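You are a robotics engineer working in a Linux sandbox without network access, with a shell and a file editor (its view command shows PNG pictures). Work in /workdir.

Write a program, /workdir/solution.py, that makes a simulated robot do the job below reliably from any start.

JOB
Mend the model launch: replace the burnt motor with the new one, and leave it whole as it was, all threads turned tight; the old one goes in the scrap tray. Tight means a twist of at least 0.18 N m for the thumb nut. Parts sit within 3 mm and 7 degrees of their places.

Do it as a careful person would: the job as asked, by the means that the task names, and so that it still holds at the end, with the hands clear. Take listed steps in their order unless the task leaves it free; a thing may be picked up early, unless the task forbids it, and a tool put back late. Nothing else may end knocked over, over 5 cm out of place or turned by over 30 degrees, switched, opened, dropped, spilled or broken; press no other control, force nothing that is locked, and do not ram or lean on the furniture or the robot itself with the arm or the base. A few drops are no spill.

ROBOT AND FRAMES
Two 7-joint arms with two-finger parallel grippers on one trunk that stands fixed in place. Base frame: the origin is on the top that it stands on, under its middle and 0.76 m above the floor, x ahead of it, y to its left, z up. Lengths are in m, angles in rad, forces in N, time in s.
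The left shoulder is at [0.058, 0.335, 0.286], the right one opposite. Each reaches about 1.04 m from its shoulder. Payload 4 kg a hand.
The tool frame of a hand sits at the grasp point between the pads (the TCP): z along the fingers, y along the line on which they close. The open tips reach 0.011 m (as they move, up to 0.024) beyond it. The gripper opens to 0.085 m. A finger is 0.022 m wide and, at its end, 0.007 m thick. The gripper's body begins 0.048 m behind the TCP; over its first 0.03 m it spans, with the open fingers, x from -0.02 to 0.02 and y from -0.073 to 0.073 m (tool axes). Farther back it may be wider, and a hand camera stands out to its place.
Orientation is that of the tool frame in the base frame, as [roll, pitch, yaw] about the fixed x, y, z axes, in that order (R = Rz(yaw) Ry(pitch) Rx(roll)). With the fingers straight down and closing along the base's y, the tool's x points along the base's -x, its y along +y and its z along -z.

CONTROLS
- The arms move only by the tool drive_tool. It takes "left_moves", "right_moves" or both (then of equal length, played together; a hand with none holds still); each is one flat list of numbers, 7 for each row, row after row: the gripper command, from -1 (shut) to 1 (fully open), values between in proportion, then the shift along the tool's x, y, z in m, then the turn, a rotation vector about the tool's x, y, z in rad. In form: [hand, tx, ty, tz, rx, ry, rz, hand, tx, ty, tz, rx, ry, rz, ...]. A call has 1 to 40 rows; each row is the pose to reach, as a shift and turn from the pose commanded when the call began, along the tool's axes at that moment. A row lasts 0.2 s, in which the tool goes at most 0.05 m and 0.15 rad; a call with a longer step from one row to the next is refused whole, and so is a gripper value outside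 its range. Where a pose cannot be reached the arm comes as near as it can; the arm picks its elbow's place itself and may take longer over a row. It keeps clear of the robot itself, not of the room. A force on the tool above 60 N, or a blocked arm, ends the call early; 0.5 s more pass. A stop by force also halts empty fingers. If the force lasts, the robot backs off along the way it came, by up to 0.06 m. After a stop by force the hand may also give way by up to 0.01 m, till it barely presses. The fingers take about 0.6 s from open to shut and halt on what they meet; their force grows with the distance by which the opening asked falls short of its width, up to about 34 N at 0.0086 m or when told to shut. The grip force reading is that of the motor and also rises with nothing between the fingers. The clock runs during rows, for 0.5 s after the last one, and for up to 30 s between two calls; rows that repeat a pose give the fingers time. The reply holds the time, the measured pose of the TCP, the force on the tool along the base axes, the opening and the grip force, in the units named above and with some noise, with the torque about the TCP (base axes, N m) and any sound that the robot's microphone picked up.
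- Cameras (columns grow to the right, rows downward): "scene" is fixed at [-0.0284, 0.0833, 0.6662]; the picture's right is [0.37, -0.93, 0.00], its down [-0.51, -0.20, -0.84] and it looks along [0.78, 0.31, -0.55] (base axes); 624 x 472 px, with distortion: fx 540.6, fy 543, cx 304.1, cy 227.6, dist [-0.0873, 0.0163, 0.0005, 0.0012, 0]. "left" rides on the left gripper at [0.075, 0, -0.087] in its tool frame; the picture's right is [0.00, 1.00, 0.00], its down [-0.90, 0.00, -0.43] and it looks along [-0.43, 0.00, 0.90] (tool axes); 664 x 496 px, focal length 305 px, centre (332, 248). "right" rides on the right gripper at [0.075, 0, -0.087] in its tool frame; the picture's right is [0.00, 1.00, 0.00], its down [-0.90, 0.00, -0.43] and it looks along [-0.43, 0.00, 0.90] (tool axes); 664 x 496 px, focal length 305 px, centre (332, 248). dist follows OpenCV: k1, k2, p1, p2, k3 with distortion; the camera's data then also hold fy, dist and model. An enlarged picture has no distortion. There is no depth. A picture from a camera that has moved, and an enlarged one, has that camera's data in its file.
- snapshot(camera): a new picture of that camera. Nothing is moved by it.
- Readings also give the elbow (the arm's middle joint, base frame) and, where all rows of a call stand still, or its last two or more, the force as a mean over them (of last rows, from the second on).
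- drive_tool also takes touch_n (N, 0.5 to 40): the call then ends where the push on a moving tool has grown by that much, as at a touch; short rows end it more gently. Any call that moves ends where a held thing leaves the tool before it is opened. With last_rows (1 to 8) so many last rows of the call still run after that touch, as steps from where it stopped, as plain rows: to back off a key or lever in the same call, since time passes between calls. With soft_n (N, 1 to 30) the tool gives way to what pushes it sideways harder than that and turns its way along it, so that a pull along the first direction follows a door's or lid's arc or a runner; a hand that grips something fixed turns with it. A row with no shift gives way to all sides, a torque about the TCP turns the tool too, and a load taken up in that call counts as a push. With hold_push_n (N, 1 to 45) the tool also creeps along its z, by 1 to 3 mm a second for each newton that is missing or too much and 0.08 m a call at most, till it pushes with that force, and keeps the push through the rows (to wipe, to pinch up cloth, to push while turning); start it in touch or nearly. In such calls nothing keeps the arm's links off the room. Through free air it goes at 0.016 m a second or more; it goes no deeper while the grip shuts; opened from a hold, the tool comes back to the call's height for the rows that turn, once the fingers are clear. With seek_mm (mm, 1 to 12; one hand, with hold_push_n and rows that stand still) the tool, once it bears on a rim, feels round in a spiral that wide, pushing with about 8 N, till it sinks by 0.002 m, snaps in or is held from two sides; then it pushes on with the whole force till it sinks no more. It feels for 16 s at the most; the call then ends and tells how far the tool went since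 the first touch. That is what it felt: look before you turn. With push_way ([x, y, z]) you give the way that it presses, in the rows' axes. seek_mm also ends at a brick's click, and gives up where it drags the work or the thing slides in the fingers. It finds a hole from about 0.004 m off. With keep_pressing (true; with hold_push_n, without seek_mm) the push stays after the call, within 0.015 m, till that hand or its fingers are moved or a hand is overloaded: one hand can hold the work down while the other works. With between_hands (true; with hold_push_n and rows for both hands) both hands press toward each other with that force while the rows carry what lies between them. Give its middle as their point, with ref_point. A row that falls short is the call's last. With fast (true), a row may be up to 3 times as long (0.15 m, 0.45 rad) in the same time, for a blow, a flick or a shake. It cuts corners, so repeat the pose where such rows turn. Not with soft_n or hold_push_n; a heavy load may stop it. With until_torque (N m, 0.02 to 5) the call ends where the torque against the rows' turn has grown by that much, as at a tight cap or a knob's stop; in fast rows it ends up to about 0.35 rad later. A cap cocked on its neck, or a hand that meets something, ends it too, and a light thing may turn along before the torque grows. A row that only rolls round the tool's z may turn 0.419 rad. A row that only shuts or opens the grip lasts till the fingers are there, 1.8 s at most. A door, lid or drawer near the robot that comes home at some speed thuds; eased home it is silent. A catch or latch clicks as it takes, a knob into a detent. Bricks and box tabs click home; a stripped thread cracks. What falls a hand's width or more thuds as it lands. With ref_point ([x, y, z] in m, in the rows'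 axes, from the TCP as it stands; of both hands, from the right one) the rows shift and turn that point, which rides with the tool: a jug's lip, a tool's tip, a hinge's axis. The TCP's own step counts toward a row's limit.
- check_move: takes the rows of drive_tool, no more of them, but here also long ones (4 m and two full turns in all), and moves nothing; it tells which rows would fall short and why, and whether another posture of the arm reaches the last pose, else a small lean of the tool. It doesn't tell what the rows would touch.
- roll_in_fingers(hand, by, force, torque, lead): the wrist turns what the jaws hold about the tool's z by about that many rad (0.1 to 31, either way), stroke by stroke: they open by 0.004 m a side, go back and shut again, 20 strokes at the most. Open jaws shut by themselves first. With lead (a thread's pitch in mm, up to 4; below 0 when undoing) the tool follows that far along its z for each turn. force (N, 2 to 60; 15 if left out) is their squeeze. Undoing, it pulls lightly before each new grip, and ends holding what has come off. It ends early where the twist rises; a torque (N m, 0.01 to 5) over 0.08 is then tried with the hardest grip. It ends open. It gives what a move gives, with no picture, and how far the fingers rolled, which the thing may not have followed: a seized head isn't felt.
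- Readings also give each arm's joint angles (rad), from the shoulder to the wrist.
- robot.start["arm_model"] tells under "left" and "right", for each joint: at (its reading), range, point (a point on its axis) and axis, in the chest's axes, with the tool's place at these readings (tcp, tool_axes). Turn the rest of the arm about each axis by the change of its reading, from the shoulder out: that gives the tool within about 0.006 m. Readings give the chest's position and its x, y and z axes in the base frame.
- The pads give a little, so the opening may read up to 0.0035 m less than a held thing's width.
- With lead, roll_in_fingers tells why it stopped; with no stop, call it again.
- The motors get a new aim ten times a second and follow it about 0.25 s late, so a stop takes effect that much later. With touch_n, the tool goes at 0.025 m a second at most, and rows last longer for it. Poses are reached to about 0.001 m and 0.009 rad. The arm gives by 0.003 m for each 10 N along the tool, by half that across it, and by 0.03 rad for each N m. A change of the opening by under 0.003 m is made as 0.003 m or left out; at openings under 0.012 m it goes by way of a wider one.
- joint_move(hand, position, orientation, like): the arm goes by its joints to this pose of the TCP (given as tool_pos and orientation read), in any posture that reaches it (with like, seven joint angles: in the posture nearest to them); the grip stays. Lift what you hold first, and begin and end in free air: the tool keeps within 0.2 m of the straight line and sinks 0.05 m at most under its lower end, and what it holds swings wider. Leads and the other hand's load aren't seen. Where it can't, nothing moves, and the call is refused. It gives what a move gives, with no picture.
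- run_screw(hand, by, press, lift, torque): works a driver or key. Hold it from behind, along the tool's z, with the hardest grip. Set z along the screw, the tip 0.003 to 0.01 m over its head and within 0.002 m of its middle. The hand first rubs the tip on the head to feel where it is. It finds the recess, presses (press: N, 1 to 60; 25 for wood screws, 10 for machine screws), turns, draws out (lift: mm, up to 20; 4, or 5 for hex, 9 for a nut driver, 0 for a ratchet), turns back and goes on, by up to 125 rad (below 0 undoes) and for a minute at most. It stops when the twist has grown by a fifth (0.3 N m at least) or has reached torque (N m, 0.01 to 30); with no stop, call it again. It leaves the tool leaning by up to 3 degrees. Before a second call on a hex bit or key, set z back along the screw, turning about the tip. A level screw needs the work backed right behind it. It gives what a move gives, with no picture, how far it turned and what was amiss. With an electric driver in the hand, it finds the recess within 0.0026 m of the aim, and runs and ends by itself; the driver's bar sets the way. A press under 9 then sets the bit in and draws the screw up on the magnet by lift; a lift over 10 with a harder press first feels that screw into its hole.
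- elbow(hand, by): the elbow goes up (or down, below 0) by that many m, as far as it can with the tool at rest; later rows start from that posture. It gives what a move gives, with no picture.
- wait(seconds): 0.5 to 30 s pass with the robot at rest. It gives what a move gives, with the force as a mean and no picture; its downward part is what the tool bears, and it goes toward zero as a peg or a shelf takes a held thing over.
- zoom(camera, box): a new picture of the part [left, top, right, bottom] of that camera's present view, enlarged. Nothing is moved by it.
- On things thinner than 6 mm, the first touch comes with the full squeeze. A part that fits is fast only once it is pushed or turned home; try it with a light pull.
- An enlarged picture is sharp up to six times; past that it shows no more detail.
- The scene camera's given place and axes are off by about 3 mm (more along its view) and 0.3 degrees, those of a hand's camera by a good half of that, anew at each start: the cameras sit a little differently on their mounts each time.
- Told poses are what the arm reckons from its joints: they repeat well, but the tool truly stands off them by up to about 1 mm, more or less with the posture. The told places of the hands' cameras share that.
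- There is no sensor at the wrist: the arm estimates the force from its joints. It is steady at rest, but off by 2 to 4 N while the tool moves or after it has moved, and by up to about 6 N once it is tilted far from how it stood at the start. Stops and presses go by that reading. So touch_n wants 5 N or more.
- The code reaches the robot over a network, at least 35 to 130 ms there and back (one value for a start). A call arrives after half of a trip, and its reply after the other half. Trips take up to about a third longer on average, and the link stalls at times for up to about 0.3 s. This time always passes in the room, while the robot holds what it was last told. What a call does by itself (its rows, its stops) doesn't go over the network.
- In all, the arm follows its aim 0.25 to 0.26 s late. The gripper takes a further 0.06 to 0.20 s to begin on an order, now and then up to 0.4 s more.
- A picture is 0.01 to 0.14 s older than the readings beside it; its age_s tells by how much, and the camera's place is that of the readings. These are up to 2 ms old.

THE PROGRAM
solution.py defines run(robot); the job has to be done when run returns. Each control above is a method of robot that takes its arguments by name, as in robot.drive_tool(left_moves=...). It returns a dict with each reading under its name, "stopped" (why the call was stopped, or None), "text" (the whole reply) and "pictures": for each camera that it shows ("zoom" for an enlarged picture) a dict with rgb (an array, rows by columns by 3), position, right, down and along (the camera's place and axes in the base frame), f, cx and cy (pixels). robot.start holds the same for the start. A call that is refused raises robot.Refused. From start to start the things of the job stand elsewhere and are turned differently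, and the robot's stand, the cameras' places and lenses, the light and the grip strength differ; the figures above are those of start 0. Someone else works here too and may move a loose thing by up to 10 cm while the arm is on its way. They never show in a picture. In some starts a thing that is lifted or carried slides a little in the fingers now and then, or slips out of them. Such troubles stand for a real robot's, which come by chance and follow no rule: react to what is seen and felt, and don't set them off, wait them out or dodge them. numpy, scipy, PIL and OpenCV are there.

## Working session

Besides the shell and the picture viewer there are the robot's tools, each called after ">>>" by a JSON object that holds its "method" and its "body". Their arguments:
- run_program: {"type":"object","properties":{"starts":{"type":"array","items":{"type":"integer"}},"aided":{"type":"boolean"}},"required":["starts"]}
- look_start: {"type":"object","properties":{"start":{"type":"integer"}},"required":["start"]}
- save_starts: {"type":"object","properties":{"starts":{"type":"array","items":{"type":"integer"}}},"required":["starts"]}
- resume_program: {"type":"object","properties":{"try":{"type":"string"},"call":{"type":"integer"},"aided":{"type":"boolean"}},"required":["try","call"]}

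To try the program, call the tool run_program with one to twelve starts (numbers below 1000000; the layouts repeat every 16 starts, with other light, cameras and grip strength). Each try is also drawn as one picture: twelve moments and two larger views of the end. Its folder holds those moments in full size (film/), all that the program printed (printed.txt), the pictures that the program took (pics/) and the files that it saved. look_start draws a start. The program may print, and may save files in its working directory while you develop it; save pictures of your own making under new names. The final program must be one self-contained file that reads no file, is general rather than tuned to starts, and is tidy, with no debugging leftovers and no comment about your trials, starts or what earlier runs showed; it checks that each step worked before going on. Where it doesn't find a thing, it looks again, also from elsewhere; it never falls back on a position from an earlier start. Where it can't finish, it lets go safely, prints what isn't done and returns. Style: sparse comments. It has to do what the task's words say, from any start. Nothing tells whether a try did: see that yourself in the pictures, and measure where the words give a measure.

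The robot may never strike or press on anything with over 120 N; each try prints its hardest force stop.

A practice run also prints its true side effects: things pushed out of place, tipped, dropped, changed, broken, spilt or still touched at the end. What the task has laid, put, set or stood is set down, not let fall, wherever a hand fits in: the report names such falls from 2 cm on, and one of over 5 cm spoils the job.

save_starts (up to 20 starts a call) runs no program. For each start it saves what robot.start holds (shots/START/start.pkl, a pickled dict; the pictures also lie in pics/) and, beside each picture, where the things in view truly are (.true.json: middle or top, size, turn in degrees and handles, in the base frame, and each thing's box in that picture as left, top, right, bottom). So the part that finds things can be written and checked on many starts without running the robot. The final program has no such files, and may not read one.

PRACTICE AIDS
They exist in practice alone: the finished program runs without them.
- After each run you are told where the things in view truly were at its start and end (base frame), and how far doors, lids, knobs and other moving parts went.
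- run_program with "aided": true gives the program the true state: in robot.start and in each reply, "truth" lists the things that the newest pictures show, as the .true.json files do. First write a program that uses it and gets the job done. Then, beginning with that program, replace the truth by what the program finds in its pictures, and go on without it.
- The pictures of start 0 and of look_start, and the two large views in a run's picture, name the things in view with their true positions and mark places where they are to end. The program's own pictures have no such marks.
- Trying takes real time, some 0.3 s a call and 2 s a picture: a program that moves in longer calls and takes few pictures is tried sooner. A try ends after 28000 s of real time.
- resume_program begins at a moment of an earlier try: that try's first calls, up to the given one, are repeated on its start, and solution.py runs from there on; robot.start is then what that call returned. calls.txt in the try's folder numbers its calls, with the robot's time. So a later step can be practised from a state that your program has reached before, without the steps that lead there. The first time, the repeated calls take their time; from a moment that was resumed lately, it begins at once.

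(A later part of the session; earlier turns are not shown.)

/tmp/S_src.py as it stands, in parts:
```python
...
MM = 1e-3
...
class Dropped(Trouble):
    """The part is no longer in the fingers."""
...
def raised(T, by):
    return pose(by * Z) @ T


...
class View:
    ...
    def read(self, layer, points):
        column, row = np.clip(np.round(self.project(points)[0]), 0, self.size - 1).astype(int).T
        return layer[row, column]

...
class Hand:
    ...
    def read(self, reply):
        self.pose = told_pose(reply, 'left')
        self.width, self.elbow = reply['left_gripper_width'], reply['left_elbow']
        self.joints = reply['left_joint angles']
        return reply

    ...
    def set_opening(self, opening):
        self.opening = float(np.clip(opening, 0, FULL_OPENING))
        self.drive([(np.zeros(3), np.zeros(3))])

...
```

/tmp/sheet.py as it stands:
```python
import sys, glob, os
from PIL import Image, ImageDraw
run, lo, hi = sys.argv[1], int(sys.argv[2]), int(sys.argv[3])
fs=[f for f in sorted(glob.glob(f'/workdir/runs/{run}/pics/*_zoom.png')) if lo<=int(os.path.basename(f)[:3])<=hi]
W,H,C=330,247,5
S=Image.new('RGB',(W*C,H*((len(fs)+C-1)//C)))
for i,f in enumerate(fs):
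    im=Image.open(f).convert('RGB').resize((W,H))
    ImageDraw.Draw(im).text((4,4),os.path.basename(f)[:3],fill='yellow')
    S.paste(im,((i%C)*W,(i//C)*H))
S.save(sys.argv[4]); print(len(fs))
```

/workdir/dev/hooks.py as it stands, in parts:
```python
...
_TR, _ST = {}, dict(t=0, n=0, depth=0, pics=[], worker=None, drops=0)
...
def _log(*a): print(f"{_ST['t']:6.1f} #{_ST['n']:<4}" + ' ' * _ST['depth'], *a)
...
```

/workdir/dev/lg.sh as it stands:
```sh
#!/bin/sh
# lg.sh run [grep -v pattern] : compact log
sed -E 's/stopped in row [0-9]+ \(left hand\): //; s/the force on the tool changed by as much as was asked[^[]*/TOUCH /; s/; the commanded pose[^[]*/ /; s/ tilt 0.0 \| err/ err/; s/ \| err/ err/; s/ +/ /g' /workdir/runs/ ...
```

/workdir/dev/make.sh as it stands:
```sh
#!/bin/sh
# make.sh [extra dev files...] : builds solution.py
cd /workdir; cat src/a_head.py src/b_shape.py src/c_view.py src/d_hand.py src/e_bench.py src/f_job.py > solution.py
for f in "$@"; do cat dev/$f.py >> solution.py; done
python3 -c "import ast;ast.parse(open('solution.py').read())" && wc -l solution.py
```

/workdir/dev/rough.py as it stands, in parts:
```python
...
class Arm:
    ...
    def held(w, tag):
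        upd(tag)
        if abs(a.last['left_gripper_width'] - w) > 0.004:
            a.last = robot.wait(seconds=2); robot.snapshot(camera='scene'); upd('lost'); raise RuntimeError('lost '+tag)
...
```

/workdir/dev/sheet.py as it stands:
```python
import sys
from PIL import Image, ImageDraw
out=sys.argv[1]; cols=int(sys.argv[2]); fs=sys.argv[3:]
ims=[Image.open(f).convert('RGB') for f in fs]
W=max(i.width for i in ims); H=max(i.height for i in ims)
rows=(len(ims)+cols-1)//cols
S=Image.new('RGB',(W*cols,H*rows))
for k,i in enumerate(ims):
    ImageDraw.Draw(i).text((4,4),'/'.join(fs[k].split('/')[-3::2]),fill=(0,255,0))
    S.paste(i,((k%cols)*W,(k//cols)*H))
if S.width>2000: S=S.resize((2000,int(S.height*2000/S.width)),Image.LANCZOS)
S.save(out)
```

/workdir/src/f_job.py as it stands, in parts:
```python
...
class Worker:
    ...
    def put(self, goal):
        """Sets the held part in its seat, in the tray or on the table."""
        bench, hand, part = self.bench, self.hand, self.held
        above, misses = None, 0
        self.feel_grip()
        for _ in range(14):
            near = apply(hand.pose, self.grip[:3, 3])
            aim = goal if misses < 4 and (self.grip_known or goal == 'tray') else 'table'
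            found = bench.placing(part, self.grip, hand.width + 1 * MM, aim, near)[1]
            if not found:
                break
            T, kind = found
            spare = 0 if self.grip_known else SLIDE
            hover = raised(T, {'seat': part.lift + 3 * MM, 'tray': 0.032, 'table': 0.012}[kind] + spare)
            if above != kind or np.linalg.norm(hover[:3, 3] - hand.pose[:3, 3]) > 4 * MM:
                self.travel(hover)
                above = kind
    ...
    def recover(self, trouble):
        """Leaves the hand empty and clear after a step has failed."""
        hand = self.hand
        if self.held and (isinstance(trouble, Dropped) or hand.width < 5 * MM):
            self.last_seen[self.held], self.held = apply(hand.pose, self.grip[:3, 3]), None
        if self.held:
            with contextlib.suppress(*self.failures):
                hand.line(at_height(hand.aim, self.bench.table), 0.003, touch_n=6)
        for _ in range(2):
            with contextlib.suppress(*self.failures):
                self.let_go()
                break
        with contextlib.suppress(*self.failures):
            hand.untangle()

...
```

```bash
cd /workdir && python - <<'E'
def sub(path, old, new, count=1):
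    s = open(path).read()
    assert s.count(old) == count, (path, old, s.count(old))
    open(path, 'w').write(s.replace(old, new))
sub('src/f_job.py', """        for _ in range(14):
            near = apply""", """        for _ in range(14):
            if hand.width < 5 * MM:
                raise Dropped('the fingers are empty')
            near = apply""")
sub('src/f_job.py', "if self.held and (isinstance(trouble, Dropped) or hand.width < 5 * MM):", "if self.held and (isinstance(trouble, Dropped) or hand.width < 5 * MM):")
E
cat > dev/slide.py <<'E'


# ================= dev only: a seated part sinks back during its lift and is gripped again by its top
_SL = dict(rng=None, done={})
_line = Hand.line
def _line2(h, goal, step, **o):
    w = _ST['worker']
    if _SL['rng'] is None: _SL['rng'] = np.random.default_rng(int(w.robot.start['pictures']['left']['rgb'].sum()))
    if w.held and o.get('touch_n') in (12, 15) and goal[2, 3] - h.aim[2, 3] > 0.02 and w.held.name not in _SL['done']:
        _SL['done'][w.held.name] = 1
        lo, hi = {'thumb nut': (3, 11), 'motor clamp': (4, 13)}.get(w.held.name, (4, 13))
        by = _SL['rng'].uniform(lo, hi) * MM
        _line(h, raised(h.aim, by), step, **o)
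        h.set_opening(h.width + 0.005); h.set_opening(0)
        _log('DRILL slide', w.held.name, round(by / MM, 1), 'width', h.width)
    return _line(h, goal, step, **o)
Hand.line = _line2
E
dev/make.sh hooks slide
```

```text
1805 solution.py
```

>>> {"method": "run_program", "body": {"starts": [225,226,222,230,224,231], "aided": true}}

```text
start 225: the program ran to its end; ended at 695 s after 302 calls; force stops 0; side effects: none; picture: runs/042_start225/film.png
truly, at the start (base frame, m): launch hull middle [0.724, 0.462, 0.03], turned -17.0 degrees; new motor middle [0.608, 0.294, -0.008], turned 66.0 degrees; motor clamp middle [0.714, 0.465, 0.062], turned -17.0 degrees; thumb nut middle [0.709, 0.466, 0.075], turned -17.0 degrees; burnt motor middle [0.751, 0.454, 0.045], turned -17.0 degrees; scrap tray top [0.834, 0.275, -0.016], turned 12.0 degrees; launch leaflet middle [0.753, 0.753, 0.113], turned -5.0 degrees
truly, at the end (base frame, m): launch hull middle [0.722, 0.462, 0.03], turned -17.0 degrees; new motor middle [0.749, 0.454, 0.045], turned -16.0 degrees; motor clamp middle [0.712, 0.466, 0.062], turned -16.0 degrees; thumb nut middle [0.707, 0.467, 0.075], turned -3.0 degrees; burnt motor middle [0.842, 0.275, -0.004], turned -2.0 degrees; scrap tray top [0.835, 0.275, -0.016], turned 13.0 degrees; launch leaflet middle [0.753, 0.753, 0.113], turned -5.0 degrees
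motor clamp: it is caught on something / burnt motor: the part slipped out of the fingers / The launch is mended.

start 226: the program ran to its end; ended at 684 s after 317 calls; force stops 0; side effects: none; picture: runs/042_start226/film.png
truly, at the start (base frame, m): launch hull middle [0.751, 0.453, 0.03], turned 2.0 degrees; new motor middle [0.628, 0.283, -0.008], turned 114.0 degrees; motor clamp middle [0.74, 0.453, 0.062], turned 2.0 degrees; thumb nut middle [0.735, 0.452, 0.075], turned 2.0 degrees; burnt motor middle [0.779, 0.454, 0.045], turned 2.0 degrees; scrap tray top [0.891, 0.29, -0.016], turned -27.0 degrees; launch leaflet middle [0.744, 0.724, 0.113], turned 8.0 degrees
truly, at the end (base frame, m): launch hull middle [0.751, 0.451, 0.03], turned 3.0 degrees; new motor middle [0.78, 0.452, 0.045], turned 3.0 degrees; motor clamp middle [0.74, 0.45, 0.062], turned 3.0 degrees; thumb nut middle [0.735, 0.45, 0.075], turned 106.0 degrees; burnt motor middle [0.9, 0.292, -0.004], turned 3.0 degrees; scrap tray top [0.891, 0.29, -0.016], turned -27.0 degrees; launch leaflet middle [0.744, 0.724, 0.113], turned 8.0 degrees
thumb nut: the part slipped out of the fingers / The launch is mended.

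start 222: the program ran to its end; ended at 666 s after 322 calls; force stops 0; side effects: none; picture: runs/042_start222/film.png
truly, at the start (base frame, m): launch hull middle [0.73, 0.502, 0.03], turned -5.0 degrees; new motor middle [0.569, 0.276, -0.008], turned -27.0 degrees; motor clamp middle [0.719, 0.503, 0.062], turned -5.0 degrees; thumb nut middle [0.714, 0.503, 0.075], turned -5.0 degrees; burnt motor middle [0.758, 0.5, 0.045], turned -5.0 degrees; scrap tray top [0.897, 0.333, -0.016], turned -155.0 degrees; launch leaflet middle [0.742, 0.728, 0.113], turned 2.0 degrees
truly, at the end (base frame, m): launch hull middle [0.73, 0.502, 0.03], turned -5.0 degrees; new motor middle [0.758, 0.5, 0.045], turned -5.0 degrees; motor clamp middle [0.719, 0.502, 0.062], turned -5.0 degrees; thumb nut middle [0.714, 0.503, 0.075], turned -57.0 degrees; burnt motor middle [0.905, 0.333, -0.004], turned -4.0 degrees; scrap tray top [0.897, 0.333, -0.016], turned -155.0 degrees; launch leaflet middle [0.742, 0.728, 0.113], turned 2.0 degrees
thumb nut: the part slipped out of the fingers / The launch is mended.

start 230: the program ran to its end; ended at 707 s after 341 calls; force stops 0; side effects: none; picture: runs/042_start230/film.png
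truly, at the start (base frame, m): launch hull middle [0.699, 0.459, 0.03], turned 15.0 degrees; new motor middle [0.612, 0.268, -0.008], turned -159.0 degrees; motor clamp middle [0.688, 0.456, 0.062], turned 15.0 degrees; thumb nut middle [0.683, 0.454, 0.075], turned 15.0 degrees; burnt motor middle [0.725, 0.466, 0.045], turned 15.0 degrees; scrap tray top [0.754, 0.28, -0.016], turned -5.0 degrees
truly, at the end (base frame, m): launch hull middle [0.698, 0.459, 0.03], turned 15.0 degrees; new motor middle [0.725, 0.466, 0.045], turned 15.0 degrees; motor clamp middle [0.688, 0.456, 0.062], turned 15.0 degrees; thumb nut middle [0.683, 0.455, 0.075], turned 22.0 degrees; burnt motor middle [0.763, 0.281, -0.004], turned 0.0 degrees; scrap tray top [0.754, 0.28, -0.016], turned -5.0 degrees
thumb nut: the fingers are empty / burnt motor: the part slipped out of the fingers / The launch is mended.

start 224: the program ran to its end; ended at 672 s after 316 calls; force stops 0; side effects: none; picture: runs/042_start224/film.png
truly, at the start (base frame, m): launch hull middle [0.737, 0.475, 0.03], turned -17.0 degrees; new motor middle [0.61, 0.272, -0.008], turned -23.0 degrees; motor clamp middle [0.726, 0.478, 0.062], turned -17.0 degrees; thumb nut middle [0.721, 0.48, 0.075], turned -17.0 degrees; burnt motor middle [0.763, 0.467, 0.045], turned -17.0 degrees; scrap tray top [0.853, 0.286, -0.016], turned -4.0 degrees; launch leaflet middle [0.758, 0.703, 0.113], turned 0.0 degrees
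truly, at the end (base frame, m): launch hull middle [0.73, 0.477, 0.03], turned -17.0 degrees; new motor middle [0.757, 0.469, 0.045], turned -17.0 degrees; motor clamp middle [0.72, 0.481, 0.062], turned -17.0 degrees; thumb nut middle [0.715, 0.482, 0.075], turned 115.0 degrees; burnt motor middle [0.861, 0.287, -0.004], turned -2.0 degrees; scrap tray top [0.853, 0.286, -0.016], turned -4.0 degrees; launch leaflet middle [0.758, 0.703, 0.113], turned 0.0 degrees
motor clamp: it is caught on something / new motor: it is not where it was / The launch is mended.

start 231: the program ran to its end; ended at 689 s after 332 calls; force stops 0; side effects: none; picture: runs/042_start231/film.png
truly, at the start (base frame, m): launch hull middle [0.736, 0.496, 0.03], turned 3.0 degrees; new motor middle [0.624, 0.276, -0.008], turned -105.0 degrees; motor clamp middle [0.725, 0.495, 0.062], turned 3.0 degrees; thumb nut middle [0.72, 0.495, 0.075], turned 3.0 degrees; burnt motor middle [0.763, 0.498, 0.045], turned 3.0 degrees; scrap tray top [0.799, 0.318, -0.016], turned 141.0 degrees; launch leaflet middle [0.754, 0.755, 0.113], turned -1.0 degrees
truly, at the end (base frame, m): launch hull middle [0.736, 0.496, 0.03], turned 3.0 degrees; new motor middle [0.763, 0.498, 0.045], turned 3.0 degrees; motor clamp middle [0.725, 0.496, 0.062], turned 4.0 degrees; thumb nut middle [0.72, 0.495, 0.075], turned -13.0 degrees; burnt motor middle [0.806, 0.318, -0.004], turned 4.0 degrees; scrap tray top [0.799, 0.318, -0.016], turned 141.0 degrees; launch leaflet middle [0.754, 0.755, 0.113], turned -1.0 degrees
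The launch is mended.
```

```bash
cd /workdir && for s in 225 226 222 230 224 231; do echo "=== $s"; dev/lg.sh 042_start$s 150 | grep -A4 "DRILL" | grep -v "^--" ; done | cut -c1-150 | head -120
```

```text
=== 225
 166.7 #79 DRILL slide thumb nut 5.3 width 0.0253
 168.4 #80 put table
 168.4 #81 feel_grip -> True grip (0.1 0.0 24.8) at (709.8 467.1 100.9) yaw 127.9 tilt 0.4 err (-0.2 0.1 0.4) tyaw 96.0 ttilt 0 
 175.7 #83 STOP drive_tool TOUCH [0.6742, 0.3465, 0.0157] [-0.8, 0.2, 1.6] [0.297, 1.117, 0.738, 1.164, -0.73, 1.133, -0.648] 
 175.7 #83 lower -> True aim (673.9 346.3 15.1) lean 1 wrist [56. 62.] off (0.3 0.2 0.6) 
 208.6 #103 DRILL slide motor clamp 12.8 width 0.0055
 210.1 #104 STOP drive_tool TOUCH [0.7115, 0.4654, 0.0923] [-3.6, 0.8, 0.6] [-0.215, 1.063, -0.028, 0.796, 0.026, 1.295, 0.48] 
motor clamp: it is caught on something
 210.1 #104 recover Trouble('it is caught on something')
 211.2 #105 STOP drive_tool TOUCH [0.7115, 0.4653, 0.0923] [-4.9, 0.9, 0.5] [-0.213, 1.058, -0.026, 0.805, 0.028, 1.286, 0.478] 
 286.4 #144 DRILL slide burnt motor 6.3 width 0.0296
 288.4 #145 put tray
 288.4 #146 feel_grip -> True grip (-0.3 0.0 22.3) at (741.7 455.8 72.3) yaw -18.1 tilt 1.1 err (-0.2 -0.5 1.4) tyaw -18.0 ttilt 0 
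 291.9 #147 STOP drive_tool the held thing left the tool [0.7896, 0.3552, 0.0958] [-2.1, 0.0, -1.0] [0.012, 1.11, 0.178, 0.693, -0.183, 1.197, 0.113] 
burnt motor: the part slipped out of the fingers
=== 226
 183.0 #79 DRILL slide thumb nut 8.0 width 0.0
 184.1 #80 STOP drive_tool the held thing left the tool [0.7347, 0.4531, 0.119] [0.0, 1.1, -0.1] [0.035, 1.166, 0.864, 0.646, -0.773, 1.525, -1.941] l
thumb nut: the part slipped out of the fingers
 184.1 #80 recover Dropped('the part slipped out of the fingers')
 186.8 #82 locate thumb nut
 264.8 #129 DRILL slide motor clamp 7.7 width 0.0199
 267.1 #130 put table
 267.1 #131 feel_grip -> True grip (1.0 0.0 23.6) at (741.2 450.9 92.6) yaw 3.0 tilt 0.1 err (0.2 -0.1 0.6) tyaw 3.0 ttilt 0 
 274.5 #133 lower -> True aim (754.2 267.0 7.4) lean 0 wrist [72. 8.] off (0.5 0.3 1.1) 
 277.6 #135 locate motor clamp
 310.8 #156 DRILL slide burnt motor 5.6 width 0.0296
 312.9 #157 put tray
 312.9 #158 feel_grip -> True grip (-3.0 -0.0 24.1) at (771.6 452.1 72.2) yaw 3.2 tilt 1.5 err (0.1 -0.5 1.4) tyaw 3.0 ttilt 0 
 323.8 #162 lower -> True aim (885.4 290.7 20.9) lean 21 wrist [56. 7.] off (1.0 0.2 0.7) 
 326.6 #164 locate burnt motor
=== 222
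 176.2 #79 DRILL slide thumb nut 8.2 width 0.0
 177.0 #80 STOP drive_tool the held thing left the tool [0.7144, 0.5044, 0.1182] [-1.0, -0.9, 0.0] [-0.012, 1.15, 0.899, 0.721, -0.798, 1.503, -1.735]
thumb nut: the part slipped out of the fingers
 177.0 #80 recover Dropped('the part slipped out of the fingers')
 179.7 #82 locate thumb nut
 260.6 #126 DRILL slide motor clamp 11.7 width 0.0199
 262.6 #127 put table
 262.6 #128 feel_grip -> True grip (-1.0 0.1 26.6) at (719.0 502.3 88.2) yaw -5.3 tilt 0.2 err (-0.0 0.3 0.2) tyaw -5.0 ttilt 0 
 270.9 #130 STOP drive_tool TOUCH [0.7304, 0.3282, 0.0114] [0.3, -1.1, 1.7] [0.021, 1.157, 0.054, 0.853, -0.054, 1.131, -0.168] 
 270.9 #130 lower -> True aim (729.6 328.5 9.6) lean 0 wrist [64. 11.] off (0.8 -0.3 1.8) 
 314.8 #152 DRILL slide burnt motor 4.5 width 0.03
 316.8 #153 put tray
 316.8 #154 feel_grip -> True grip (-1.9 0.0 23.3) at (749.5 500.0 74.1) yaw -4.6 tilt 178.4 err (-0.0 0.4 0.3) tyaw -5.0 ttilt 0 
 328.5 #159 lower -> True aim (891.0 333.5 19.6) lean 22 wrist [54. -5.] off (0.1 0.0 -1.0) 
 331.1 #161 locate burnt motor
=== 230
 161.8 #79 DRILL slide thumb nut 9.5 width 0.0
 163.3 #80 put table
 163.3 #81 feel_grip -> True grip (4.4 -0.9 25.6) at (680.9 457.0 100.1) yaw 138.6 tilt 25.3 err (-1.5 2.1 16.8) tyaw -126.0 ttilt 0 
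thumb nut: the fingers are empty
 163.3 #81 recover Dropped('the fingers are empty')
 254.5 #127 DRILL slide motor clamp 7.1 width 0.02
 256.7 #128 put table
 256.7 #129 feel_grip -> True grip (-0.4 -0.0 26.5) at (688.4 455.7 93.0) yaw 15.6 tilt 0.2 err (0.4 -0.3 -0.0) tyaw 16.0 ttilt 0 
 266.8 #131 lower -> True aim (578.8 314.1 10.9) lean 0 wrist [40. 48.] off (0.5 0.4 0.7) 
 269.4 #133 locate motor clamp
 298.9 #150 DRILL slide burnt motor 10.1 width 0.0283
 300.0 #151 STOP drive_tool the held thing left the tool [0.7167, 0.4627, 0.0833] [1.0, 0.3, -2.2] [-0.093, 1.002, 0.262, 0.981, -0.244, 1.096, 0.07] 
burnt motor: the part slipped out of the fingers
 300.0 #151 recover Dropped('the part slipped out of the fingers')
 302.4 #153 locate burnt motor
=== 224
 173.7 #79 DRILL slide thumb nut 5.4 width 0.0251
 175.4 #80 put table
 175.4 #81 feel_grip -> True grip (0.8 -0.0 25.4) at (720.2 480.1 100.3) yaw 140.3 tilt 0.5 err (0.2 0.1 0.8) tyaw -128.0 ttilt 0 
 182.9 #83 STOP drive_tool TOUCH [0.6708, 0.3644, 0.0157] [-1.0, 0.1, 2.4] [0.188, 1.058, 0.543, 1.192, -0.559, 1.038, -0.508] 
 182.9 #83 lower -> True aim (670.6 364.1 15.3) lean 0 wrist [55. 49.] off (0.2 0.3 0.4) 
 216.7 #103 DRILL slide motor clamp 10.1 width 0.0056
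 218.2 #104 STOP drive_tool TOUCH [0.7213, 0.4801, 0.0922] [-2.8, -0.2, -3.0] [-0.232, 1.091, -0.023, 0.733, 0.021, 1.316, 0.499] 
motor clamp: it is caught on something
 218.2 #104 recover Trouble('it is caught on something')
 219.3 #105 STOP drive_tool TOUCH [0.7214, 0.4801, 0.0922] [-3.1, -0.5, -1.9] [-0.232, 1.094, -0.023, 0.724, 0.021, 1.325, 0.497] 
 296.3 #141 DRILL slide burnt motor 10.1 width 0.0291
 298.1 #142 put tray
 298.1 #143 feel_grip -> True grip (-1.9 0.1 25.4) at (750.7 471.4 68.8) yaw -17.2 tilt 1.4 err (0.8 0.2 1.0) tyaw -17.0 ttilt 0 
 309.1 #147 lower -> True aim (849.0 286.6 22.7) lean 15 wrist [63. 2.] off (0.5 0.8 -0.2) 
 311.6 #149 locate burnt motor
=== 231
 177.7 #79 DRILL slide thumb nut 9.2 width 0.012
 179.4 #80 put table
 179.4 #81 feel_grip -> False grip (0.0 0.0 16.8) at (719.8 494.8 107.8) yaw 153.4 tilt 0.5 err (1.8 0.8 12.3) tyaw 136.0 ttilt 85 
 187.3 #83 STOP drive_tool TOUCH [0.6648, 0.3496, 0.0235] [0.5, -0.1, 2.3] [0.281, 1.066, 0.681, 1.222, -0.675, 1.084, -0.387] 
 187.3 #83 lower -> True aim (665.2 349.3 7.2) lean 0 wrist [53. 47.] off (-0.4 0.3 16.3) 
 224.5 #107 DRILL slide motor clamp 6.2 width 0.02
 226.7 #108 put table
 226.7 #109 feel_grip -> True grip (-0.5 0.0 22.9) at (724.7 495.3 94.5) yaw 3.5 tilt 0.2 err (0.7 -0.7 0.5) tyaw 3.0 ttilt 0 
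 235.6 #111 STOP drive_tool TOUCH [0.5709, 0.3494, 0.0078] [-0.2, 0.2, 3.2] [0.016, 0.846, 0.091, 1.628, -0.112, 0.667, -0.194] 
 235.6 #111 lower -> True aim (570.6 349.4 7.8) lean 0 wrist [39. 17.] off (0.3 -0.0 -0.0) 
 267.9 #132 DRILL slide burnt motor 9.2 width 0.0292
 269.6 #133 put tray
 269.6 #134 feel_grip -> True grip (-1.0 -0.1 24.7) at (756.1 497.4 70.0) yaw 3.1 tilt 1.2 err (0.6 -0.2 1.1) tyaw 3.0 ttilt 0 
 277.6 #138 STOP drive_tool TOUCH [0.7981, 0.3173, 0.0423] [1.4, 0.2, -1.7] [0.066, 1.281, 0.257, 0.473, -0.257, 1.321, -0.012] 
 280.8 #139 lower -> True aim (797.8 317.1 20.3) lean 5 wrist [73. 5.] off (0.5 -0.4 0.8) 
```

```bash
cd /workdir && dev/make.sh && cp solution.py old/solution_v22_clean.py && grep -c "truth\|pickle\|_log\|open(\|DRILL" solution.py; awk 'length>120' solution.py | wc -l; python -m pyflakes solution.py 2>&1 | head; diff old/solution_v21_clean.py solution.py
```

```text
1706 solution.py
0
0
python3.13: No module named pyflakes
973,978c973,978
<         corners = [start] + [within_reach(raised(T, lift)) for T, lift in zip(path, lifts)] + [goal]
<         rows = [start]
<         for a, b, c in zip(corners, corners[1:], corners[2:] + [None]):
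<             if c is None or len(between(rows[-1], c, step)) > 1:
<                 rows += between(rows[-1], b, step)
<         return rows[1:]
---
>         corners = [within_reach(raised(T, lift)) for T, lift in zip(path, lifts)]
>         rows = [start] + (between(start, corners[0], step) + corners[:1] if lifts[0] else [])
>         for corner, following in zip(corners, corners[1:] + [goal]):
>             if len(between(rows[-1], following, step)) > 1:
>                 rows += between(rows[-1], corner, step)
>         return rows[1:] + between(rows[-1], goal, step)
1169a1170
> SLIDE = 12 * MM  # how far a part can slide down the fingers and still be held
1184a1186
>         self.grip_known = False
1193c1195,1196
<             load, margin, step = [(gripper(hand.width), np.eye(4)), (self.held.shape, self.grip)], 6 * MM, 0.016
---
>             load, step = [(gripper(hand.width), np.eye(4)), (self.held.shape, self.grip)], 0.016
>             margin = 6 * MM + (0 if self.grip_known else SLIDE)
1358c1361
<         """Looks how the held part lies in the fingers. False if that cannot be made out."""
---
>         """Looks how the held part lies in the fingers, and notes whether that could be made out."""
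1370c1373,1374
<         if sure > LIKELY:
---
>         self.grip_known = sure > LIKELY
>         if self.grip_known:
1372d1375
<         return sure > LIKELY
1397c1400
<         goal = within_reach(raised(hand.aim, part.lift) if seated else backed(hand.aim, 0.015))
---
>         goal = within_reach(raised(hand.aim, part.lift + SLIDE) if seated else backed(hand.aim, 0.015))
1442c1445,1446
<         known, above, misses = self.feel_grip(), None, 0
---
>         above, misses = None, 0
>         self.feel_grip()
1443a1448,1449
>             if hand.width < 5 * MM:
>                 raise Dropped('the fingers are empty')
1445c1451
<             aim = goal if misses < 4 and (known or goal == 'tray') else 'table'
---
>             aim = goal if misses < 4 and (self.grip_known or goal == 'tray') else 'table'
1450c1456,1457
<             hover = raised(T, {'seat': part.lift + 3 * MM, 'tray': 0.032, 'table': 0.012}[kind])
---
>             spare = 0 if self.grip_known else SLIDE
>             hover = raised(T, {'seat': part.lift + 3 * MM, 'tray': 0.032, 'table': 0.012}[kind] + spare)
1455c1462
<                     known = self.feel_grip()
---
>                     self.feel_grip()
1464c1471
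<             if self.lower(T, 2.7 * MM if kind == 'seat' else 6 * MM if known else 0.02):
---
>             if self.lower(T, 2.7 * MM if kind == 'seat' else 6 * MM + spare):
1471c1478
<             known = self.feel_grip()
---
>             self.feel_grip()
1595c1602
<                 if hand.line(at_height(hand.aim, hand.pose[2, 3] + nut.lift - 3 * MM), 0.003, touch_n=15):
---
>                 if hand.line(within_reach(raised(hand.aim, nut.lift + SLIDE)), 0.003, touch_n=15):
```

>>> {"method": "run_program", "body": {"starts": [232,233,234,235,236,237,238,239,240,241,242,243], "aided": false}}

```text
start 232: the program ran to its end; ended at 619 s after 291 calls; force stops 0; side effects: none; picture: runs/043_start232/film.png
truly, at the start (base frame, m): launch hull middle [0.74, 0.469, 0.03], turned -7.0 degrees; new motor middle [0.664, 0.3, -0.008], turned 8.0 degrees; motor clamp middle [0.729, 0.47, 0.062], turned -7.0 degrees; thumb nut middle [0.724, 0.471, 0.075], turned -7.0 degrees; burnt motor middle [0.767, 0.465, 0.045], turned -7.0 degrees; scrap tray top [0.821, 0.285, -0.016], turned -155.0 degrees
truly, at the end (base frame, m): launch hull middle [0.74, 0.468, 0.03], turned -7.0 degrees; new motor middle [0.768, 0.465, 0.045], turned -7.0 degrees; motor clamp middle [0.729, 0.47, 0.062], turned -7.0 degrees; thumb nut middle [0.724, 0.47, 0.075], turned -57.0 degrees; burnt motor middle [0.829, 0.284, -0.004], turned -7.0 degrees; scrap tray top [0.821, 0.285, -0.016], turned -155.0 degrees
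The launch is mended.

start 233: the program ran to its end; ended at 592 s after 287 calls; force stops 0; side effects: none; picture: runs/043_start233/film.png
truly, at the start (base frame, m): launch hull middle [0.735, 0.463, 0.03], turned -5.0 degrees; new motor middle [0.68, 0.294, -0.008], turned -90.0 degrees; motor clamp middle [0.724, 0.464, 0.062], turned -5.0 degrees; thumb nut middle [0.719, 0.464, 0.075], turned -5.0 degrees; burnt motor middle [0.763, 0.46, 0.045], turned -5.0 degrees; scrap tray top [0.858, 0.263, -0.016], turned -3.0 degrees
truly, at the end (base frame, m): launch hull middle [0.735, 0.462, 0.03], turned -5.0 degrees; new motor middle [0.762, 0.46, 0.045], turned -5.0 degrees; motor clamp middle [0.724, 0.463, 0.062], turned -5.0 degrees; thumb nut middle [0.719, 0.464, 0.075], turned -55.0 degrees; burnt motor middle [0.865, 0.262, -0.004], turned -5.0 degrees; scrap tray top [0.858, 0.263, -0.016], turned -3.0 degrees
The launch is mended.

start 234: the program ran to its end; ended at 589 s after 291 calls; force stops 0; side effects: none; picture: runs/043_start234/film.png
truly, at the start (base frame, m): launch hull middle [0.726, 0.518, 0.03], turned -21.0 degrees; new motor middle [0.646, 0.312, -0.008], turned 132.0 degrees; motor clamp middle [0.716, 0.522, 0.062], turned -21.0 degrees; thumb nut middle [0.711, 0.524, 0.075], turned -21.0 degrees; burnt motor middle [0.752, 0.509, 0.045], turned -21.0 degrees; scrap tray top [0.831, 0.326, -0.016], turned 9.0 degrees
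truly, at the end (base frame, m): launch hull middle [0.726, 0.518, 0.03], turned -20.0 degrees; new motor middle [0.752, 0.509, 0.045], turned -20.0 degrees; motor clamp middle [0.716, 0.523, 0.062], turned -20.0 degrees; thumb nut middle [0.711, 0.524, 0.075], turned -65.0 degrees; burnt motor middle [0.839, 0.325, -0.004], turned -5.0 degrees; scrap tray top [0.831, 0.326, -0.016], turned 9.0 degrees
The launch is mended.

start 235: the program ran to its end; ended at 662 s after 314 calls; force stops 0; side effects: none; picture: runs/043_start235/film.png
truly, at the start (base frame, m): launch hull middle [0.727, 0.498, 0.03], turned 6.0 degrees; new motor middle [0.861, 0.338, -0.008], turned 107.0 degrees; motor clamp middle [0.716, 0.497, 0.062], turned 6.0 degrees; thumb nut middle [0.711, 0.496, 0.075], turned 6.0 degrees; burnt motor middle [0.755, 0.501, 0.045], turned 6.0 degrees; scrap tray top [0.598, 0.275, -0.016], turned -14.0 degrees; scrap tray middle [0.598, 0.275, -0.006], turned -14.0 degrees
truly, at the end (base frame, m): launch hull middle [0.727, 0.498, 0.03], turned 6.0 degrees; new motor middle [0.754, 0.5, 0.045], turned 6.0 degrees; motor clamp middle [0.716, 0.497, 0.062], turned 6.0 degrees; thumb nut middle [0.711, 0.496, 0.075], turned 103.0 degrees; burnt motor middle [0.606, 0.274, -0.004], turned -9.0 degrees; scrap tray top [0.598, 0.275, -0.016], turned -14.0 degrees; scrap tray middle [0.598, 0.275, -0.006], turned -14.0 degrees
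The launch is mended.

start 236: the program ran to its end; ended at 604 s after 295 calls; force stops 0; side effects: none; picture: runs/043_start236/film.png
truly, at the start (base frame, m): launch hull middle [0.71, 0.462, 0.03], turned -4.0 degrees; new motor middle [0.608, 0.34, -0.008], turned -119.0 degrees; motor clamp middle [0.699, 0.462, 0.062], turned -4.0 degrees; thumb nut middle [0.694, 0.463, 0.075], turned -4.0 degrees; burnt motor middle [0.738, 0.46, 0.045], turned -4.0 degrees; scrap tray top [0.895, 0.293, -0.016], turned 37.0 degrees; launch leaflet middle [0.736, 0.737, 0.113], turned 2.0 degrees
truly, at the end (base frame, m): launch hull middle [0.711, 0.462, 0.03], turned -4.0 degrees; new motor middle [0.739, 0.461, 0.045], turned -4.0 degrees; motor clamp middle [0.7, 0.464, 0.062], turned -4.0 degrees; thumb nut middle [0.695, 0.464, 0.075], turned -58.0 degrees; burnt motor middle [0.902, 0.292, -0.004], turned -4.0 degrees; scrap tray top [0.895, 0.293, -0.016], turned 37.0 degrees; launch leaflet middle [0.736, 0.737, 0.113], turned 2.0 degrees
The launch is mended.

start 237: the program ran to its end; ended at 602 s after 289 calls; force stops 0; side effects: none; picture: runs/043_start237/film.png
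truly, at the start (base frame, m): launch hull middle [0.744, 0.46, 0.03], turned 7.0 degrees; new motor middle [0.597, 0.304, -0.008], turned 7.0 degrees; motor clamp middle [0.733, 0.459, 0.062], turned 7.0 degrees; thumb nut middle [0.728, 0.458, 0.075], turned 7.0 degrees; burnt motor middle [0.772, 0.463, 0.045], turned 7.0 degrees; scrap tray top [0.743, 0.293, -0.016], turned -81.0 degrees; launch leaflet middle [0.745, 0.742, 0.113], turned 4.0 degrees
truly, at the end (base frame, m): launch hull middle [0.744, 0.46, 0.03], turned 7.0 degrees; new motor middle [0.772, 0.464, 0.045], turned 7.0 degrees; motor clamp middle [0.734, 0.46, 0.062], turned 7.0 degrees; thumb nut middle [0.729, 0.458, 0.075], turned 23.0 degrees; burnt motor middle [0.75, 0.291, -0.004], turned -8.0 degrees; scrap tray top [0.743, 0.293, -0.016], turned -81.0 degrees; launch leaflet middle [0.745, 0.742, 0.113], turned 4.0 degrees
The launch is mended.

start 238: the program ran to its end; ended at 630 s after 290 calls; force stops 0; side effects: none; picture: runs/043_start238/film.png
truly, at the start (base frame, m): launch hull middle [0.73, 0.502, 0.03], turned -5.0 degrees; new motor middle [0.569, 0.276, -0.008], turned -27.0 degrees; motor clamp middle [0.719, 0.503, 0.062], turned -5.0 degrees; thumb nut middle [0.714, 0.503, 0.075], turned -5.0 degrees; burnt motor middle [0.758, 0.499, 0.045], turned -5.0 degrees; scrap tray top [0.898, 0.333, -0.016], turned -155.0 degrees; launch leaflet middle [0.742, 0.728, 0.113], turned 2.0 degrees
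truly, at the end (base frame, m): launch hull middle [0.73, 0.502, 0.03], turned -5.0 degrees; new motor middle [0.758, 0.499, 0.045], turned -5.0 degrees; motor clamp middle [0.719, 0.502, 0.062], turned -5.0 degrees; thumb nut middle [0.714, 0.503, 0.075], turned -173.0 degrees; burnt motor middle [0.905, 0.333, -0.004], turned -5.0 degrees; scrap tray top [0.898, 0.333, -0.016], turned -155.0 degrees; launch leaflet middle [0.742, 0.728, 0.113], turned 2.0 degrees
The launch is mended.

start 239: the program ran to its end; ended at 632 s after 297 calls; force stops 0; side effects: none; picture: runs/043_start239/film.png
truly, at the start (base frame, m): launch hull middle [0.728, 0.471, 0.03], turned -12.0 degrees; new motor middle [0.728, 0.288, -0.008], turned -103.0 degrees; motor clamp middle [0.717, 0.473, 0.062], turned -12.0 degrees; thumb nut middle [0.712, 0.475, 0.075], turned -12.0 degrees; burnt motor middle [0.755, 0.465, 0.045], turned -12.0 degrees; scrap tray top [0.594, 0.287, -0.016], turned 162.0 degrees
truly, at the end (base frame, m): launch hull middle [0.728, 0.472, 0.03], turned -13.0 degrees; new motor middle [0.754, 0.466, 0.045], turned -12.0 degrees; motor clamp middle [0.717, 0.475, 0.062], turned -13.0 degrees; thumb nut middle [0.712, 0.475, 0.075], turned -76.0 degrees; burnt motor middle [0.601, 0.283, -0.004], turned -12.0 degrees; scrap tray top [0.594, 0.287, -0.016], turned 161.0 degrees
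The launch is mended.

start 240: the program ran to its end; ended at 813 s after 407 calls; force stops 0; side effects: none; picture: runs/043_start240/film.png
truly, at the start (base frame, m): launch hull middle [0.737, 0.475, 0.03], turned -17.0 degrees; new motor middle [0.61, 0.272, -0.008], turned -23.0 degrees; motor clamp middle [0.726, 0.478, 0.062], turned -17.0 degrees; thumb nut middle [0.721, 0.48, 0.075], turned -17.0 degrees; burnt motor middle [0.763, 0.467, 0.045], turned -17.0 degrees; scrap tray top [0.853, 0.286, -0.016], turned -4.0 degrees; launch leaflet middle [0.758, 0.703, 0.113], turned 0.0 degrees
truly, at the end (base frame, m): launch hull middle [0.737, 0.475, 0.03], turned -16.0 degrees; new motor middle [0.763, 0.468, 0.045], turned -16.0 degrees; motor clamp middle [0.726, 0.479, 0.062], turned -16.0 degrees; thumb nut middle [0.721, 0.48, 0.075], turned -153.0 degrees; burnt motor middle [0.861, 0.286, -0.004], turned -2.0 degrees; scrap tray top [0.853, 0.286, -0.016], turned -4.0 degrees; launch leaflet middle [0.758, 0.703, 0.113], turned 0.0 degrees
thumb nut: it is not where it was
thumb nut: it is caught on something
The launch is mended.

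start 241: the program ran to its end; ended at 632 s after 299 calls; force stops 0; side effects: none; picture: runs/043_start241/film.png
truly, at the start (base frame, m): launch hull middle [0.724, 0.462, 0.03], turned -17.0 degrees; new motor middle [0.608, 0.294, -0.008], turned 66.0 degrees; motor clamp middle [0.714, 0.465, 0.062], turned -17.0 degrees; thumb nut middle [0.709, 0.466, 0.075], turned -17.0 degrees; burnt motor middle [0.751, 0.454, 0.045], turned -17.0 degrees; scrap tray top [0.834, 0.275, -0.016], turned 12.0 degrees
truly, at the end (base frame, m): launch hull middle [0.724, 0.462, 0.03], turned -17.0 degrees; new motor middle [0.75, 0.454, 0.045], turned -17.0 degrees; motor clamp middle [0.714, 0.465, 0.062], turned -17.0 degrees; thumb nut middle [0.709, 0.466, 0.075], turned -13.0 degrees; burnt motor middle [0.843, 0.274, -0.004], turned -1.0 degrees; scrap tray top [0.834, 0.275, -0.016], turned 12.0 degrees
thumb nut: the part slipped out of the fingers
The launch is mended.

start 242: the program ran to its end; ended at 628 s after 266 calls; force stops 0; side effects: none; picture: runs/043_start242/film.png
truly, at the start (base frame, m): launch hull middle [0.751, 0.453, 0.03], turned 2.0 degrees; new motor middle [0.628, 0.283, -0.008], turned 114.0 degrees; motor clamp middle [0.74, 0.453, 0.062], turned 2.0 degrees; thumb nut middle [0.735, 0.452, 0.075], turned 2.0 degrees; burnt motor middle [0.779, 0.454, 0.045], turned 2.0 degrees; scrap tray top [0.891, 0.29, -0.016], turned -27.0 degrees
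truly, at the end (base frame, m): launch hull middle [0.751, 0.453, 0.03], turned 2.0 degrees; new motor middle [0.779, 0.454, 0.045], turned 1.0 degrees; motor clamp middle [0.74, 0.453, 0.062], turned 1.0 degrees; thumb nut middle [0.735, 0.452, 0.075], turned -18.0 degrees; burnt motor middle [0.898, 0.291, -0.004], turned 2.0 degrees; scrap tray top [0.891, 0.29, -0.016], turned -27.0 degrees
The launch is mended.

start 243: the program ran to its end; ended at 569 s after 285 calls; force stops 0; side effects: none; picture: runs/043_start243/film.png
truly, at the start (base frame, m): launch hull middle [0.701, 0.458, 0.03], turned -7.0 degrees; new motor middle [0.689, 0.306, -0.008], turned -126.0 degrees; motor clamp middle [0.69, 0.459, 0.062], turned -7.0 degrees; thumb nut middle [0.685, 0.46, 0.075], turned -7.0 degrees; burnt motor middle [0.729, 0.454, 0.045], turned -7.0 degrees; scrap tray top [0.836, 0.274, -0.016], turned -10.0 degrees
truly, at the end (base frame, m): launch hull middle [0.701, 0.458, 0.03], turned -7.0 degrees; new motor middle [0.729, 0.454, 0.045], turned -7.0 degrees; motor clamp middle [0.691, 0.459, 0.062], turned -7.0 degrees; thumb nut middle [0.685, 0.46, 0.075], turned 89.0 degrees; burnt motor middle [0.844, 0.274, -0.004], turned -8.0 degrees; scrap tray top [0.836, 0.274, -0.016], turned -10.0 degrees
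The launch is mended.
```

```bash
cd /workdir && ls runs/043_start240/pics/*_zoom.png | sed 's/.*\///;s/_zoom.png//' | tr '\n' ' '; echo; sed -n 1,410p runs/043_start240/calls.txt | awk '$4!="drive_tool"{printf "%s:%s%s ", $1,$2, ($4=="zoom"?"Z":$4)}'; python /tmp/sheet.py 043_start240 235 450 /tmp/s240.png
```

```text
009 011 014 016 019 021 103 111 114 117 119 122 130 138 140 143 145 148 155 158 165 167 170 172 174 180 182 183 194 196 198 201 203 212 215 216 226 228 231 233 235 240 242 245 247 249 251 259 261 262 272 274 277 279 281 290 292 294 296 298 301 310 312 314 318 327 336 338 341 350 358 360 362 367 369 370 381 383 385 443 445 447 449 451 453 455 
2:3.6snapshot 5:9.5snapshot 7:22.0Z 9:25.5Z 11:28.6Z 13:30.9Z 15:34.1Z 17:37.4Z 79:170.9Z 86:183.1Z 88:186.3Z 89:188.1elbow 91:191.0Z 93:194.1Z 95:200.0Z 103:210.1Z 110:224.6Z 112:227.8Z 114:232.4Z 116:235.5Z 118:253.7Z 125:263.6Z 127:269.1Z 134:280.0Z 136:283.3Z 138:288.1Z 140:291.2Z 142:296.1Z 147:302.3Z 149:308.9Z 150:309.5Z 160:321.8Z 162:324.9Z 164:330.4Z 166:333.5Z 168:339.4Z 177:348.7Z 179:354.1Z 180:354.4Z 190:367.7Z 192:370.8Z 194:375.1Z 196:378.3Z 198:384.4Z 203:389.7Z 205:392.9Z 207:399.6Z 209:402.8Z 211:405.9Z 213:412.5Z 220:420.8Z 222:425.5Z 223:425.8Z 233:436.7Z 235:439.8Z 237:444.5Z 239:447.7Z 241:450.8Z 249:471.5Z 251:474.7Z 253:480.5Z 255:483.6Z 257:486.8Z 259:499.7Z 268:511.6Z 270:514.7Z 272:517.9Z 275:532.9Z 284:542.5Z 292:560.5Z 294:563.6Z 297:572.6Z 306:581.9Z 313:598.0Z 315:601.1Z 317:605.2Z 322:611.5Z 324:616.6Z 325:616.9Z 335:628.1Z 337:631.2Z 339:635.9Z 385:773.4roll_in_fingers 393:782.0Z 395:785.1Z 397:787.3Z 399:790.5Z 401:793.8Z 403:797.0Z 405:800.6Z 43
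```

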